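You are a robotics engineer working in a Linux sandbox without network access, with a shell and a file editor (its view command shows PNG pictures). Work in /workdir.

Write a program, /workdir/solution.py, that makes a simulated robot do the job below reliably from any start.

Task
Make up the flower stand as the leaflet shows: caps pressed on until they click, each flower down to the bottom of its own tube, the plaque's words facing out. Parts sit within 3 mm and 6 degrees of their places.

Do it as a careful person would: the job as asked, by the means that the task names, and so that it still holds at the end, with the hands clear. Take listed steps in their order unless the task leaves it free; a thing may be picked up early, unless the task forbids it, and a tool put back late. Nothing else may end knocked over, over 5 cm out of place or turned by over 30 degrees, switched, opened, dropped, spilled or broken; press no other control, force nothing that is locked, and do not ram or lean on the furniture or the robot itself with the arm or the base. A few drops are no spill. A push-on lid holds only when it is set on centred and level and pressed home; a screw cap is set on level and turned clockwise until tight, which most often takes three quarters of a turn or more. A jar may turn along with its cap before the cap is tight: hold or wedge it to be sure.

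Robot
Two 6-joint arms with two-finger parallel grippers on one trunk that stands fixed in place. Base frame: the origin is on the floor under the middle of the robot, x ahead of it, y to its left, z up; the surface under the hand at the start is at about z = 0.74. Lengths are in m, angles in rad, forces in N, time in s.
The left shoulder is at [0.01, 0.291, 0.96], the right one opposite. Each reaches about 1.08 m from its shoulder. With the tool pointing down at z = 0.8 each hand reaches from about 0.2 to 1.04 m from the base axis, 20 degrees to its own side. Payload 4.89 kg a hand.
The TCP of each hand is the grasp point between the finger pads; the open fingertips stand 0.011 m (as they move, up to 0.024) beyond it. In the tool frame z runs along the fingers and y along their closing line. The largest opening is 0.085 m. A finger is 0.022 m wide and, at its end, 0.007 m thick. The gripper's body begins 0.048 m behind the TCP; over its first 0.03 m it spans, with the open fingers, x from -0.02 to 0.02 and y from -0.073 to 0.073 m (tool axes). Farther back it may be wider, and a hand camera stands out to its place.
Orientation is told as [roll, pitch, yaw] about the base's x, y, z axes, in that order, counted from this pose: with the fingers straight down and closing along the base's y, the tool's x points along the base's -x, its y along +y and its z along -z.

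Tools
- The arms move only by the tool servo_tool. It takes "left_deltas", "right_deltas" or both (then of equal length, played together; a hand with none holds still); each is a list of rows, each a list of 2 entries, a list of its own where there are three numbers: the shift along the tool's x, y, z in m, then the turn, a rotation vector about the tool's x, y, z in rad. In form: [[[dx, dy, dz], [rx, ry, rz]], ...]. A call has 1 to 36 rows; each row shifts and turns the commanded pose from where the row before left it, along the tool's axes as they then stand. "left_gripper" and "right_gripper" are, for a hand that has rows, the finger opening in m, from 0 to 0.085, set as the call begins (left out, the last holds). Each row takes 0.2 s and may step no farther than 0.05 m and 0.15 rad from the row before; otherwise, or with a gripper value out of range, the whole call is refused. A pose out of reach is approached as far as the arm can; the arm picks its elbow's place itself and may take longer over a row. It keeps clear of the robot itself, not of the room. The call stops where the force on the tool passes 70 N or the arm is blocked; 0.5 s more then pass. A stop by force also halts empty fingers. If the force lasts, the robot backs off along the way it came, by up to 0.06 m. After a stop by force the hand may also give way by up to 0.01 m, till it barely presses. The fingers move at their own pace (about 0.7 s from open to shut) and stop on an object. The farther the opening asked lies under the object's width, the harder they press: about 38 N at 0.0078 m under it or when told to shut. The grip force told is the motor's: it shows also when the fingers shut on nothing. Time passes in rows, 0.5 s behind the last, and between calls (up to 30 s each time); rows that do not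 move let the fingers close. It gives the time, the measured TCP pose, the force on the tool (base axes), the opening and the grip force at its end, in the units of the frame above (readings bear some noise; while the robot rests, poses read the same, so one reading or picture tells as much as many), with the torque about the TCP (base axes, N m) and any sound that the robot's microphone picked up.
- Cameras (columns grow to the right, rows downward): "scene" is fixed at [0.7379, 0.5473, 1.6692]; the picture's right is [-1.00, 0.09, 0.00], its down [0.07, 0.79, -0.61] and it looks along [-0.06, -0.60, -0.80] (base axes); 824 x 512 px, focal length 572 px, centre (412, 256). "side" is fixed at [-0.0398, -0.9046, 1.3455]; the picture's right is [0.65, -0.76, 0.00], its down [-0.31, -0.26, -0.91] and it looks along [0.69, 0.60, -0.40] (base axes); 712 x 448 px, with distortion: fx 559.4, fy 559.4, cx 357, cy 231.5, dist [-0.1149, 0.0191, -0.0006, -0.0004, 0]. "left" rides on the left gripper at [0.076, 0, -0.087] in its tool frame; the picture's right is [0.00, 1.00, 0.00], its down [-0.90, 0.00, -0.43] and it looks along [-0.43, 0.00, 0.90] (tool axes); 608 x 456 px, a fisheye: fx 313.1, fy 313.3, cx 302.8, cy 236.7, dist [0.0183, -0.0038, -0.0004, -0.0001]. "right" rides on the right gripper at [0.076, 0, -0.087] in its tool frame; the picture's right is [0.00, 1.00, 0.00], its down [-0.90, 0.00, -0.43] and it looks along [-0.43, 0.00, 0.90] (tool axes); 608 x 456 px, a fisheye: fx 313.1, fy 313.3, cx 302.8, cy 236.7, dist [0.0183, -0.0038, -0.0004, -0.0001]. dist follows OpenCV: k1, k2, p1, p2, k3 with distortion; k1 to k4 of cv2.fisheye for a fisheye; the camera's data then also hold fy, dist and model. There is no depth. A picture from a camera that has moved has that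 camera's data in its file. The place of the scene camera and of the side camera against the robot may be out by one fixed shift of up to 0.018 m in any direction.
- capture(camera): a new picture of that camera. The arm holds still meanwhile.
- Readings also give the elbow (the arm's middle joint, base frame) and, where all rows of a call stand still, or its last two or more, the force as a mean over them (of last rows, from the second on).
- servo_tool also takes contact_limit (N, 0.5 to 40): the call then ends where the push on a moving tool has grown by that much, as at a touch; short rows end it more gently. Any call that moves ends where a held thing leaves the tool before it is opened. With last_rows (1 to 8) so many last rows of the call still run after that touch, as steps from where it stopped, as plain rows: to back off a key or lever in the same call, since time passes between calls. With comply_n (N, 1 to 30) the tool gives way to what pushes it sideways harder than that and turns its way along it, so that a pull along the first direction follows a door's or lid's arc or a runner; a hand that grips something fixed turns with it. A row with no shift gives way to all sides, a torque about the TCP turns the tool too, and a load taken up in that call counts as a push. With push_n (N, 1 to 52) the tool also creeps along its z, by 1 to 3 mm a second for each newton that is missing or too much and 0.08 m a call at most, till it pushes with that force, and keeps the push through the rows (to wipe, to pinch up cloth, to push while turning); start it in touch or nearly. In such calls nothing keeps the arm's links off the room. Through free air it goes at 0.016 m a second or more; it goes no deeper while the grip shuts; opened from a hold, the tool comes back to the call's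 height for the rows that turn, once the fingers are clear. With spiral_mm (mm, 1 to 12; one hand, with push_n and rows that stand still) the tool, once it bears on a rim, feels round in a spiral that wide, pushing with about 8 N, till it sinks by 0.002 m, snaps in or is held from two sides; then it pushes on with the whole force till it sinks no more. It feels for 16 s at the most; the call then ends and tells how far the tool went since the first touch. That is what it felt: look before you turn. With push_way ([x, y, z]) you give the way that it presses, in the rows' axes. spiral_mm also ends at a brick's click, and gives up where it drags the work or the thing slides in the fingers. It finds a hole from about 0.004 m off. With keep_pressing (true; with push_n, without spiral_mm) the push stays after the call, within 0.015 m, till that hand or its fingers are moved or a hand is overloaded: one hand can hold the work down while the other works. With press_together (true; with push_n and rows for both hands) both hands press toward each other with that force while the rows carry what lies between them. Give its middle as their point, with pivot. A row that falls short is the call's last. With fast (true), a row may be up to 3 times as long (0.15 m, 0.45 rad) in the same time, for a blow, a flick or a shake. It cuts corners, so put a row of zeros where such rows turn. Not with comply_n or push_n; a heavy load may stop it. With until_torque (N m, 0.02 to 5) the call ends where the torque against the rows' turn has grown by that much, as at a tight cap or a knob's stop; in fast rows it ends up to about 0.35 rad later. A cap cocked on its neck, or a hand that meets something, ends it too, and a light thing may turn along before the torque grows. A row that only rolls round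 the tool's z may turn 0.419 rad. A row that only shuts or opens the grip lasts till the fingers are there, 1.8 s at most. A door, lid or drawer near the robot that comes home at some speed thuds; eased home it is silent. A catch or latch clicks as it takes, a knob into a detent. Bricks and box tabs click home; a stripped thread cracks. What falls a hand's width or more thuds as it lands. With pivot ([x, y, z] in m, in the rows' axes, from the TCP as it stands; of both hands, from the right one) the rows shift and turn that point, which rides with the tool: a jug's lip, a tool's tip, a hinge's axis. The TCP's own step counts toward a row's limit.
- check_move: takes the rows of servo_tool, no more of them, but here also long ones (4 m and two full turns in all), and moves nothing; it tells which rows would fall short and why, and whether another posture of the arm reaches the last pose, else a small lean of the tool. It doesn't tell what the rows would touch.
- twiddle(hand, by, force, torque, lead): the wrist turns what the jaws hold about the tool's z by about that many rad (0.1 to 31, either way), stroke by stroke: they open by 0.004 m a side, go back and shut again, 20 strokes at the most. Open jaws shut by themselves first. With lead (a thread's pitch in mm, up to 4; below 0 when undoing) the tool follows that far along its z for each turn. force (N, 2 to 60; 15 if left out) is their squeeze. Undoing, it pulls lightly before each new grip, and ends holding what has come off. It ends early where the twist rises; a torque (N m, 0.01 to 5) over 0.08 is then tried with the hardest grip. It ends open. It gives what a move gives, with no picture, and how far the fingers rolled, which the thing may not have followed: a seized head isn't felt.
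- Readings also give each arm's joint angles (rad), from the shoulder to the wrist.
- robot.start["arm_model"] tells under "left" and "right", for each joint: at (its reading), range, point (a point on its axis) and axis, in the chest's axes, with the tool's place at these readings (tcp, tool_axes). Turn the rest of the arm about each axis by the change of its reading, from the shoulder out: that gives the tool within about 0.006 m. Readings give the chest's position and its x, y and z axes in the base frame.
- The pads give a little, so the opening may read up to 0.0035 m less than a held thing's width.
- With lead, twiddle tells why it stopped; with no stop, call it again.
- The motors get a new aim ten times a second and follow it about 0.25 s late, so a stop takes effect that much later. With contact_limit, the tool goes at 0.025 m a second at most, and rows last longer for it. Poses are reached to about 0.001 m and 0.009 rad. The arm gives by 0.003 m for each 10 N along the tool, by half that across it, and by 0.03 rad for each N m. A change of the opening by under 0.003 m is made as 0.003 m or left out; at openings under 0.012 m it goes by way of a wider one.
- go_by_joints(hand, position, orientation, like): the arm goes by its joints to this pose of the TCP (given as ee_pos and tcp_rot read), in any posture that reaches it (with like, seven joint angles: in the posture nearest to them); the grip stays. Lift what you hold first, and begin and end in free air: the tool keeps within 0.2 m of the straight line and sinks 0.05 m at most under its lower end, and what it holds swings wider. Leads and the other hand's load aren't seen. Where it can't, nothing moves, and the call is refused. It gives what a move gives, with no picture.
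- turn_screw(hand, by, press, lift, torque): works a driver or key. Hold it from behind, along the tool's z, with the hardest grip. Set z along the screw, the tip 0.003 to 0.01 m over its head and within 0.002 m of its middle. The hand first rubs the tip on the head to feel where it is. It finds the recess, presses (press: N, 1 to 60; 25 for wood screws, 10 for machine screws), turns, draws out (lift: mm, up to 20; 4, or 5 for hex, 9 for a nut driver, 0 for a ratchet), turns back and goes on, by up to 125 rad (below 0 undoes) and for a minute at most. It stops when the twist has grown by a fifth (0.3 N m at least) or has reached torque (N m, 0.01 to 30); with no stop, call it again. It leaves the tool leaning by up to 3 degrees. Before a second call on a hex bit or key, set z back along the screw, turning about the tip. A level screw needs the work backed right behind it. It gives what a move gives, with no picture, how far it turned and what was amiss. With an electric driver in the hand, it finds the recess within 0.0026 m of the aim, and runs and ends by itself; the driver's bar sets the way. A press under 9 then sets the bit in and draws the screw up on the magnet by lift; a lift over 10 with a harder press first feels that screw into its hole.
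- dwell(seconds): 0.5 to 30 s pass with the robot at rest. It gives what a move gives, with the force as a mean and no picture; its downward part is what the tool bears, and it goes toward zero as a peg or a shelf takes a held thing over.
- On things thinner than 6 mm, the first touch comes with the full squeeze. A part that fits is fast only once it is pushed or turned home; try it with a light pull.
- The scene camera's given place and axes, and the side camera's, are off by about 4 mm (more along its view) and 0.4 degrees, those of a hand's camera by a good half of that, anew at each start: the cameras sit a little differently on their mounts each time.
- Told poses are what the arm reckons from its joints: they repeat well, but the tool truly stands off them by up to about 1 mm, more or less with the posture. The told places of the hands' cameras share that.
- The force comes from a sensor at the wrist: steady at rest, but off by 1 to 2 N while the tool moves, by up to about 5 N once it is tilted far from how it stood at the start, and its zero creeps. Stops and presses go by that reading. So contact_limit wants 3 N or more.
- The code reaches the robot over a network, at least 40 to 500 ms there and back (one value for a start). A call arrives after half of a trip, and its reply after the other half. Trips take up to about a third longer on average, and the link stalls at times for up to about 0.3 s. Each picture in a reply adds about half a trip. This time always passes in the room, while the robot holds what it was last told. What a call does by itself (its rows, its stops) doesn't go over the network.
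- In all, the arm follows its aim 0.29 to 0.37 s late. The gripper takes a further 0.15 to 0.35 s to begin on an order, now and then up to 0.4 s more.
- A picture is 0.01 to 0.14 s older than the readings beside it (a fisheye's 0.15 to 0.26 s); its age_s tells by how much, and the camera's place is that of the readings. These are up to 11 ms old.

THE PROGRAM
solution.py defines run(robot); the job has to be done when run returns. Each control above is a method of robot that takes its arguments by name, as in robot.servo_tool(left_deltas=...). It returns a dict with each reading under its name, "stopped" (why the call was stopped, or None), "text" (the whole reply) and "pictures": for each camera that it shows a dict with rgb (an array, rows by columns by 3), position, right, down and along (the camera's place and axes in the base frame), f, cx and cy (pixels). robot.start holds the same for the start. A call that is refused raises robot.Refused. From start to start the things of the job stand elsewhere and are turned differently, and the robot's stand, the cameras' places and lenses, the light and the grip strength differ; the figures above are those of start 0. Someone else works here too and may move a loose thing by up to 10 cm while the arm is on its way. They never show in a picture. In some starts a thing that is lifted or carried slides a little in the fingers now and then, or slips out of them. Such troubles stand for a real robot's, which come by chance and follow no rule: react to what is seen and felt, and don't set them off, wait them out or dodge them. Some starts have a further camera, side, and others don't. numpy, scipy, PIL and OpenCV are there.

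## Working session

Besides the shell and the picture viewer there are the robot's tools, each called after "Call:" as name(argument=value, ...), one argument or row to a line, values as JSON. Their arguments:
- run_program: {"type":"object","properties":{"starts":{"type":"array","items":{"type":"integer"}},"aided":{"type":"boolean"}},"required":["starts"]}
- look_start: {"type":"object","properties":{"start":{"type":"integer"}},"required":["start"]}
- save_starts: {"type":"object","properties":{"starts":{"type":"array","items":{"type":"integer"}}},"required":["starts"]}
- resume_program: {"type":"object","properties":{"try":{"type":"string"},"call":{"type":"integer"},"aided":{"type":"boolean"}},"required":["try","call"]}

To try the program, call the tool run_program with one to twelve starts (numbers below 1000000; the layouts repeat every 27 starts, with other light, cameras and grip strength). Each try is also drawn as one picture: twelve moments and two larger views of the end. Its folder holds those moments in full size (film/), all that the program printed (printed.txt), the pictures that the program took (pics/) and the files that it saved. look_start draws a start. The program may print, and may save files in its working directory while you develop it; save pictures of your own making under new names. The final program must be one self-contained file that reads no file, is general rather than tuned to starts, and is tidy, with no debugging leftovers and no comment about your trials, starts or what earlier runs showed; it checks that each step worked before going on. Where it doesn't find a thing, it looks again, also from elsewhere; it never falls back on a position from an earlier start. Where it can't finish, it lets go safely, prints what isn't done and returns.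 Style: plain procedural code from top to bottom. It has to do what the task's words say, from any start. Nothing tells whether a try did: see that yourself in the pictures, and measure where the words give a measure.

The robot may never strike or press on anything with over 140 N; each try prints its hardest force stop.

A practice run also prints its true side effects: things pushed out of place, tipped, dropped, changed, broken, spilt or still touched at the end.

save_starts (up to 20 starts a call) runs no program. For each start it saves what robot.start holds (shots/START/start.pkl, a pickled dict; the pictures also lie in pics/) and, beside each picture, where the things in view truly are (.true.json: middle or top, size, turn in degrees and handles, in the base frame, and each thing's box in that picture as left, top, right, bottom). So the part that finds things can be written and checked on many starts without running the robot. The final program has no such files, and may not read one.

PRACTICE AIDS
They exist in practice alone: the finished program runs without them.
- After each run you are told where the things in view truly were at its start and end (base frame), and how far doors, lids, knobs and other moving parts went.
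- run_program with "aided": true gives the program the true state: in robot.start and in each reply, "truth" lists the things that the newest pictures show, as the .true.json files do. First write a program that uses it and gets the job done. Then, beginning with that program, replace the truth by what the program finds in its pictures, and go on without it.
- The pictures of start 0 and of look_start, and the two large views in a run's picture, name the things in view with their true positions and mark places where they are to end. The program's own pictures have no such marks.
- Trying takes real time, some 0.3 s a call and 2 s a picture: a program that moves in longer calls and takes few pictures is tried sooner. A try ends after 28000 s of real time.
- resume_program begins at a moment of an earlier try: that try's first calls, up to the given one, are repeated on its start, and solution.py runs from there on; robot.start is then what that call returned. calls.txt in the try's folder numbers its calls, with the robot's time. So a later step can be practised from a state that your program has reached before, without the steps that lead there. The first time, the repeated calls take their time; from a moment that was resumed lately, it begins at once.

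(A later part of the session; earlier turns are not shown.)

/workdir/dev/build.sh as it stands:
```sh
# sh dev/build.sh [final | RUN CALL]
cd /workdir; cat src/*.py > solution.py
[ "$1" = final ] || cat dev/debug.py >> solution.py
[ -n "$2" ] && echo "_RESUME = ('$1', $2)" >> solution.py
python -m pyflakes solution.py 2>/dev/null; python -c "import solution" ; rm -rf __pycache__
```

View /workdir/pics/a.png

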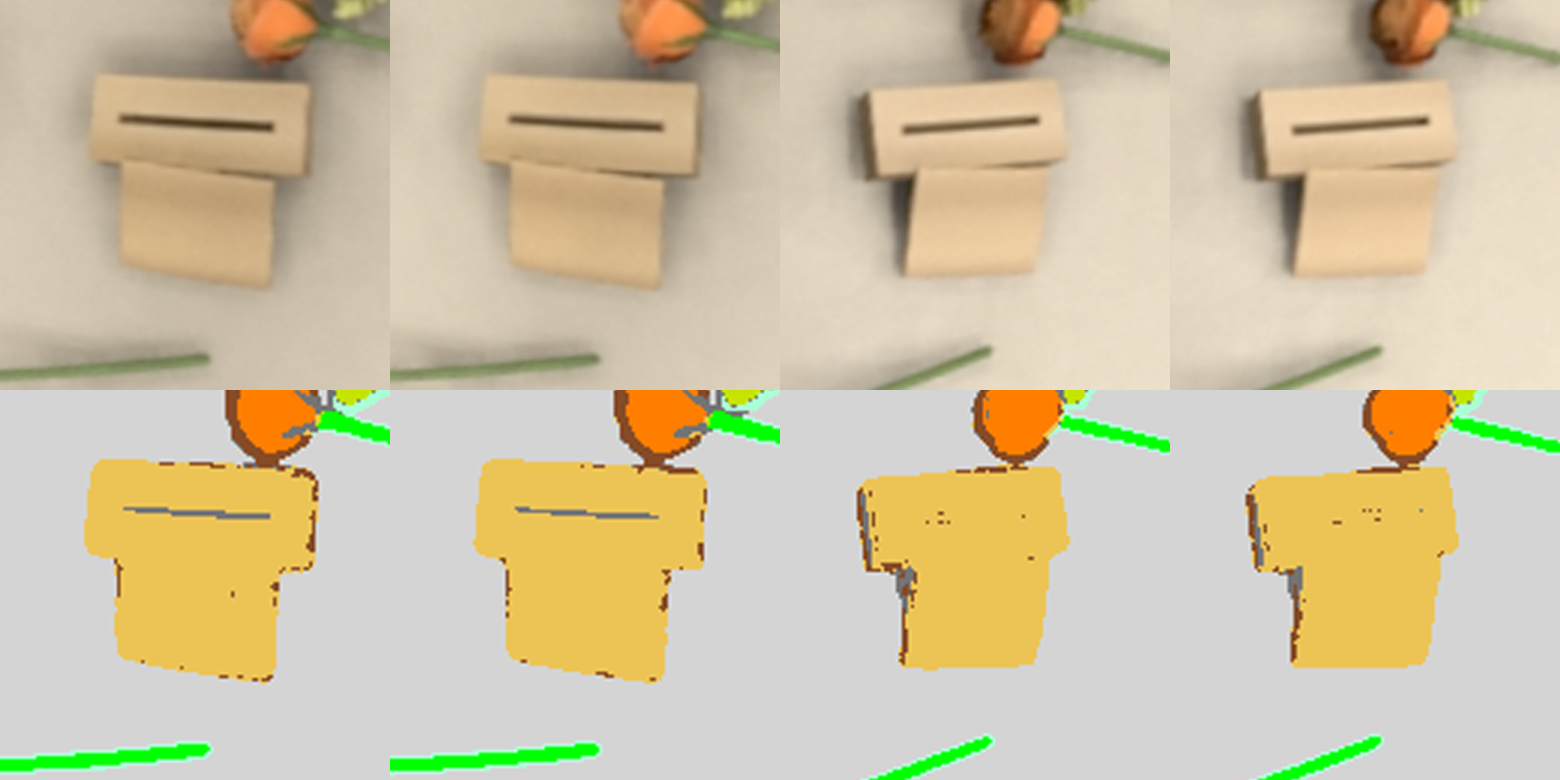

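```bash
cd /workdir && wc -l src/*.py && sh dev/build.sh && wc -l solution.py
```

```text
   191 src/a_geometry.py
   101 src/b_models.py
   232 src/c_camera.py
   212 src/d_survey.py
   344 src/e_motion.py
   188 src/f_stock.py
   203 src/g_plan.py
   685 src/h_handle.py
  2156 total
2208 solution.py
```

```bash
cd /workdir && cat src/a_geometry.py src/b_models.py
```

```text
"""Makes up the flower stand: posts, plaque, top rail, tubes, caps and flowers."""
import itertools
import math

import cv2
import numpy as np
from numpy.linalg import inv
from scipy import ndimage
from scipy.spatial import cKDTree
from scipy.spatial.transform import Rotation

HANDS = ('left', 'right')
OTHER = {'left': 'right', 'right': 'left'}
SIDE = {'left': 1.0, 'right': -1.0}
TABLE = 0.74
WIDE = 0.085
EX, EY, UP = np.eye(3)
DOWNWARD = np.diag([-1.0, 1.0, -1.0, 1.0])
S = {}


class Trouble(Exception):
    """A step did not work; it may be tried again."""


# ------------------------------------------------------------------ geometry

def shift(x=0.0, y=0.0, z=0.0):
    T = np.eye(4)
    T[:3, 3] = x, y, z
    return T


def turn(x=0.0, y=0.0, z=0.0):
    T = np.eye(4)
    T[:3, :3] = cv2.Rodrigues(np.array([x, y, z], float))[0]
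    return T


def small(v):
    return shift(*v[:3]) @ turn(*v[3:])


def apply(T, points):
    return np.asarray(points) @ T[:3, :3].T + T[:3, 3]


def rotvec(T):
    return Rotation.from_matrix(T[:3, :3]).as_rotvec()


def norm(v):
    return np.linalg.norm(v, axis=-1)


def unit(v):
    v = np.asarray(v, float)
    return v / (norm(v)[..., None] + 1e-12)


def wrap(a):
    return (a + np.pi) % (2 * np.pi) - np.pi


def angle(a, b):
    return math.atan2(norm(np.cross(a, b)), np.dot(a, b))


def swing(a, b):
    """The least turn that brings direction a to direction b."""
    return turn(*unit(np.cross(a, b)) * angle(a, b))


def frame(origin, z, y):
    """The pose at origin with its z along z and its y as near to y as may be."""
    z = unit(z)
    x = np.cross(y, z)
    x = unit(x if norm(x) > 1e-6 else np.cross(np.roll(y, 1), z))
    T = shift(*origin)
    T[:3, :3] = np.column_stack([x, np.cross(z, x), z])
    return T


def placed(T, origin):
    return shift(*(origin - T[:3, 3])) @ T


def at_height(T, z):
    return shift(z=z - T[2, 3]) @ T


def apart(A, B):
    """Distance and angle between two poses."""
    return norm(A[:3, 3] - B[:3, 3]), norm(rotvec(inv(A) @ B))


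def tool_pose(p, yaw=0.0, lean=0.0):
    """Tool pose at p. With lean > 0 the fingers point that far towards the heading yaw."""
    return shift(*p) @ turn(z=yaw) @ turn(y=-lean) @ DOWNWARD


def box(centre, size):
    return np.array([np.subtract(centre, np.divide(size, 2)), np.add(centre, np.divide(size, 2))])


def box_distance(points, boxes):
    """Signed distance from each point to the nearest box."""
    d = np.abs(points[:, None] - boxes.mean(1)) - (boxes[:, 1] - boxes[:, 0]) / 2
    return (norm(np.maximum(d, 0)) + np.minimum(d.max(2), 0)).min(1)


def box_points(boxes, pitch, skin=True):
    """A lattice of points on the boxes' surfaces, or throughout them."""
    out = []
    for low, high in boxes:
        axes = [np.linspace(a, b, math.ceil((b - a) / pitch) + 1) for a, b in zip(low, high)]
        p = np.stack(np.meshgrid(*axes), -1).reshape(-1, 3)
        out.append(p[((p == low) | (p == high)).any(1)] if skin else p)
    return np.vstack(out)


def first_hit(eye, points, solids):
    """At what share of the way from the eye to each point the first solid is met. A solid is a pose with its boxes."""
    out = np.ones(len(points))
    for T, boxes in solids:
        start = apply(inv(T), eye)
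        way = apply(inv(T), points) - start
        t = (boxes - start)[None] / (way[:, None, None] + 1e-12)
        enter, leave = t.min(2).max(2), t.max(2).min(2)
        out = np.minimum(out, np.where((enter < leave) & (leave > 0), enter, 1).min(1))
    return out


def hidden(eye, points, solids):
    return first_hit(eye, points, solids) < 1


# ------------------------------------------------------------------ the robot's shape

def fingertip(opening):
    """How far the fingertips stand beyond the TCP."""
    return math.sqrt(0.0575 ** 2 - (opening / 2 - 0.0055) ** 2) - 0.033


def hand_boxes(opening):
    """Boxes in the tool frame: in pairs round the fingers, from their tips back; then round the gripper's body and its camera."""
    h, t = opening / 2, fingertip(opening)
    finger = np.array([[(-0.011, h, t - 0.012), (0.011, h + 0.009, t)],
                       [(-0.011, h, t - 0.038), (0.011, h + 0.016, t - 0.012)],
                       [(-0.0135, h + 0.002, t - 0.05), (0.0135, h + 0.031, t - 0.036)],
                       [(-0.0145, h / 2, t - 0.072), (0.0145, h / 2 + 0.048, t - 0.048)],
                       [(-0.0195, h / 2, t - 0.072), (0.0195, h + 0.02, t - 0.048)]])
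    body = np.array([[(-0.02, -0.07, -0.11), (0.02, 0.07, -0.05)],
                     [(-0.038, -0.04, -0.16), (0.038, 0.04, -0.075)],
                     [(0.04, -0.025, -0.13), (0.108, 0.025, -0.072)]])
    return np.vstack([*np.stack([finger, np.sort(finger * (1, -1, 1), axis=1)], 1), body])


def arm_solution(hand, T):
    """Joint angles, spare reach and the corners of the arm's links at a tool pose."""
    side, z = SIDE[hand], T[:3, 2]
    root = np.array([0.06, 0.42 * side, 0.96])
    w = T[:3, 3] - 0.242 * z - root
    heading = math.atan2(w[1], w[0]) + side * math.asin(0.134 / max(math.hypot(w[0], w[1]), 0.14))
    u = np.array([math.cos(heading), math.sin(heading), 0.0])
    n = np.array([-u[1], u[0], 0.0])
    a = unit([-z[2] * n[1], z[2] * n[0], z[0] * n[1] - z[1] * n[0]])
    wrist = w - 0.1 * a
    r, h = wrist @ u, wrist[2]
    elbow = math.acos(min(1.0, max(-1.0, (r * r + h * h - 0.425 ** 2 - 0.392 ** 2) / (2 * 0.425 * 0.392))))
    shoulder = math.atan2(r, h) - math.atan2(0.392 * math.sin(elbow), 0.425 + 0.392 * math.cos(elbow))
    pitch = shoulder + elbow + math.atan2(a[2], a @ u)
    bend = math.acos(min(1.0, max(-1.0, side * (z @ n))))
    roll = math.atan2(a @ T[:3, 1], -a @ T[:3, 0])
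    middle = 0.425 * (math.sin(shoulder) * u + math.cos(shoulder) * UP)
    links = root + np.array([w + 0.09 * z, w, wrist, r * u + h * UP, middle, middle - 0.134 * side * n, -0.134 * side * n])
    return np.array([heading, shoulder, elbow, pitch, bend, roll]), 0.817 - math.hypot(r, h), links


def ease(hand, T):
    """How well the arm reaches a pose: 1 for easily, 0 or less for not at all."""
    (heading, _, elbow, pitch, bend, roll), spare, links = arm_solution(hand, T)
    off_trunk = math.hypot(max(abs(links[5, 0]) - 0.2, 0.0), max(SIDE[hand] * links[5, 1], 0.0))
    return min(1.0, (spare - 0.012) / 0.06, (2.6 - elbow) / 0.3, (pitch + 1.0) / 0.3, (bend - 0.56) / 0.15, (2.79 - bend) / 0.3,
               (2.95 - abs(roll)) / 0.2, (SIDE[hand] * heading + 1.25) / 0.2, (off_trunk - 0.11) / 0.03)


def arm_points(hand, T):
    """Points along the middle of the arm's links, from the wrist to the shoulder."""
    links = arm_solution(hand, T)[2]
    return np.vstack([np.linspace(a, b, n) for a, b, n in zip(links, links[1:], (3, 4, 4, 10, 3, 8))])


# ------------------------------------------------------------------ the parts' shapes
# A row of edges holds a point, the edge's direction and the normals of the two faces that meet there.

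def line_edges(a, b, n1, n2, pitch):
    count = max(2, round(norm(b - a) / pitch))
    share = np.linspace(0.0, 1.0, count) * 0.9 + 0.05 if count > 4 else np.linspace(0.25, 0.75, count)
    return np.hstack([a + share[:, None] * (b - a), np.tile(np.r_[unit(b - a), n1, n2], (count, 1))])


def box_edges(corners, pitch=0.004):
    centre, half, out = corners.mean(0), np.diag(corners[1] - corners[0]) / 2, []
    for k, s, t in itertools.product(range(3), (-1, 1), (-1, 1)):
        a, b = s * half[k - 1], t * half[k - 2]
        out.append(line_edges(centre + a + b - half[k], centre + a + b + half[k], unit(a), unit(b), pitch))
    return np.vstack(out)


def rim_edges(centre, radius, facing, outward, count=24):
    a = (np.arange(count) + 0.5) * 2 * np.pi / count
    radial = np.stack([np.cos(a), np.sin(a), 0 * a], 1)
    return np.hstack([centre + radius * radial, np.cross(UP, radial), np.tile(facing * UP, (count, 1)), outward * radial])


def slot_edges(centre, size, facing):
    half, out = np.diag([size[0], size[1], 0.0]) / 2, []
    for k, s in itertools.product((0, 1), (-1, 1)):
        middle = centre + s * half[k]
        out.append(line_edges(middle - half[1 - k], middle + half[1 - k], facing * UP, -s * unit(half[k]), 0.004))
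    return np.vstack(out)


def hole_edges(y, z, facing):
    """The row of four round holes between two mortises that base and rail share."""
    return np.vstack([rim_edges((x, y, z), 0.0135, facing, -1) for x in SOCKETS]
                     + [slot_edges((x, y, z), (0.0112, 0.0312), facing) for x in MORTISES])


def shape(colour, boxes, edges=(), holes=(), barrel=None, flips=()):
    """A part's model. A barrel is (radius, low end, high end) round z; flips are the turns that leave it alike."""
    boxes = np.array(boxes)
    edges = np.vstack([np.zeros((0, 12)), *edges] + ([] if barrel else [box_edges(b) for b in boxes]))
    holes = np.vstack([np.zeros((0, 12)), *holes])
    skin = box_points(boxes, 0.012 if colour == 'paper' else 0.005)
    alike = [np.eye(4)] + [turn(*np.pi * axis) for axis in flips]
    if barrel:
        skin[:, :2] *= 1.12 * np.abs(skin[:, :2]).max(1, keepdims=True) / (norm(skin[:, :2])[:, None] + 1e-9)
        alike = [turn(z=a) for a in np.arange(24) * np.pi / 12]
    return dict(colour=colour, boxes=boxes, edges=edges, holes=holes, barrel=barrel, skin=skin, alike=alike)


def flower_shape(stem, neck, length, width):
    """Stem, calyx and head. The origin is the stem's tip; z runs up the stem."""
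    boxes = [box((0, 0, (low + high) / 2), (size, size, high - low))
             for low, high, size in ((0, stem, 0.005), (stem, neck, 0.011), (neck, length, 0.9 * width))]
    return shape('stem', boxes, [rim_edges((0, 0, 0), 0.0027, -1, 1, 8)], barrel=(0.0027, 0.0, stem))


SOCKETS = (-0.093, -0.031, 0.031, 0.093)
MORTISES = (-0.137, 0.137)
ROW, SLOT = 0.008, -0.030
FLOWERS = {'rose': (0.136, 0.148, 0.184, 0.045), 'daisy': (0.175, 0.183, 0.196, 0.052),
           'gerbera': (0.142, 0.148, 0.159, 0.055), 'carnation': (0.163, 0.18, 0.219, 0.051)}
SHAPES = {
    'base': shape('slate', [box((0, 0, -0.012), (0.32, 0.084, 0.024))],
                  holes=[hole_edges(ROW, 0, 1), slot_edges((0, SLOT, 0), (0.0712, 0.0042), 1)]),
    'rail': shape('walnut', [box((0, 0, 0), (0.31, 0.048, 0.012))],
                  holes=[hole_edges(0, 0.006, 1), hole_edges(0, -0.006, -1)], flips=(EX, EY, UP)),
    'post': shape('walnut', [box((0, 0, 0), (0.018, 0.048, 0.0514)), box((0, 0, 0), (0.01, 0.03, 0.0794))], flips=(EX, EY, UP)),
    'plaque': shape('warm', [box((0, 0, 0), (0.07, 0.003, 0.052))]),
    'holder': shape('warm', [box((0, 0, 0), (0.07, 0.003, 0.052)), box((0, 0, -0.022), (0.1, 0.04, 0.02))]),
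    'block': shape('warm', [box((0, 0, -0.022), (0.1, 0.04, 0.02))]),
    'leaflet': shape('paper', [box((0, 0.002, 0), (0.42, 0.004, 0.314))]),
    'backdrop': shape('paper', [box((0, 0.105, 0.03), (0.254, 0.14, 0.06)), box((0, 0.11, 0.09), (0.254, 0.08, 0.06)),
                                box((0, 0.115, 0.145), (0.254, 0.03, 0.05)), box((0, 0.238, 0.25), (1.7, 0.001, 0.5))]),
    'tube': shape('glass', [box((0, 0, 0), (0.022, 0.022, 0.115))], [rim_edges((0, 0, 0.0575), 0.0125, 1, 1)],
                  barrel=(0.0125, -0.045, 0.0575)),
    'tint': shape('glass', [box((0, 0, 0), (0.022, 0.022, 0.115))],
                  [rim_edges((0, 0, 0.0575), 0.0125, 1, 1), rim_edges((0, 0, -0.058), 0.0105, -1, 1, 16)], barrel=(0.0106, -0.055, 0.052)),
    'cap': shape('rubber', [box((0, 0, 0), (0.028, 0.028, 0.014))],
                 [rim_edges((0, 0, z), 0.0155, np.sign(z), 1, 36) for z in (-0.007, 0.007)],
                 [rim_edges((0, 0, 0.007), 0.006, 1, -1, 12)], barrel=(0.0155, -0.007, 0.007)),
    **{name: flower_shape(*sizes) for name, sizes in FLOWERS.items()}}

PARTS = ('rail', 'post', 'plaque', 'tube', 'cap', *FLOWERS)

# The slots in the order of work: the part, where its origin ends in the base's frame, and how far it goes in.
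HOLE_DEPTH, TUBE_TOP, FLOWER_DEPTH = 0.016, 0.099, 0.1155
SLOTS = ([('post', (x, ROW, 0.0257), 0.0148) for x in MORTISES]
         + [('plaque', (0, SLOT, 0.026 - HOLE_DEPTH), HOLE_DEPTH), ('rail', (0, ROW, 0.0574), 0.0148)]
         + [('tube', (x, ROW, TUBE_TOP - 0.0575), 0.0634 + HOLE_DEPTH) for x in SOCKETS]
         + [('cap', (x, ROW, TUBE_TOP - 0.002), 0.009) for x in SOCKETS]
         + sorted([(name, (x, ROW, TUBE_TOP + 0.005 - FLOWER_DEPTH), FLOWER_DEPTH) for name, x in zip(FLOWERS, SOCKETS)],
                  key=lambda entry: FLOWERS[entry[0]][2]))

# The room that the stand takes up, in the base's frame.
ENVELOPE = np.array([box((0, ROW, 0.1), (0.32, 0.05, 0.2)), box((0, SLOT, 0.05), (0.08, 0.02, 0.1))])

# Shut jaws would crush a stem. These openings, 5 mm or more apart, are reached exactly and keep the squeeze light.
STEM_GRIP = (0.010, 0.0047)
```

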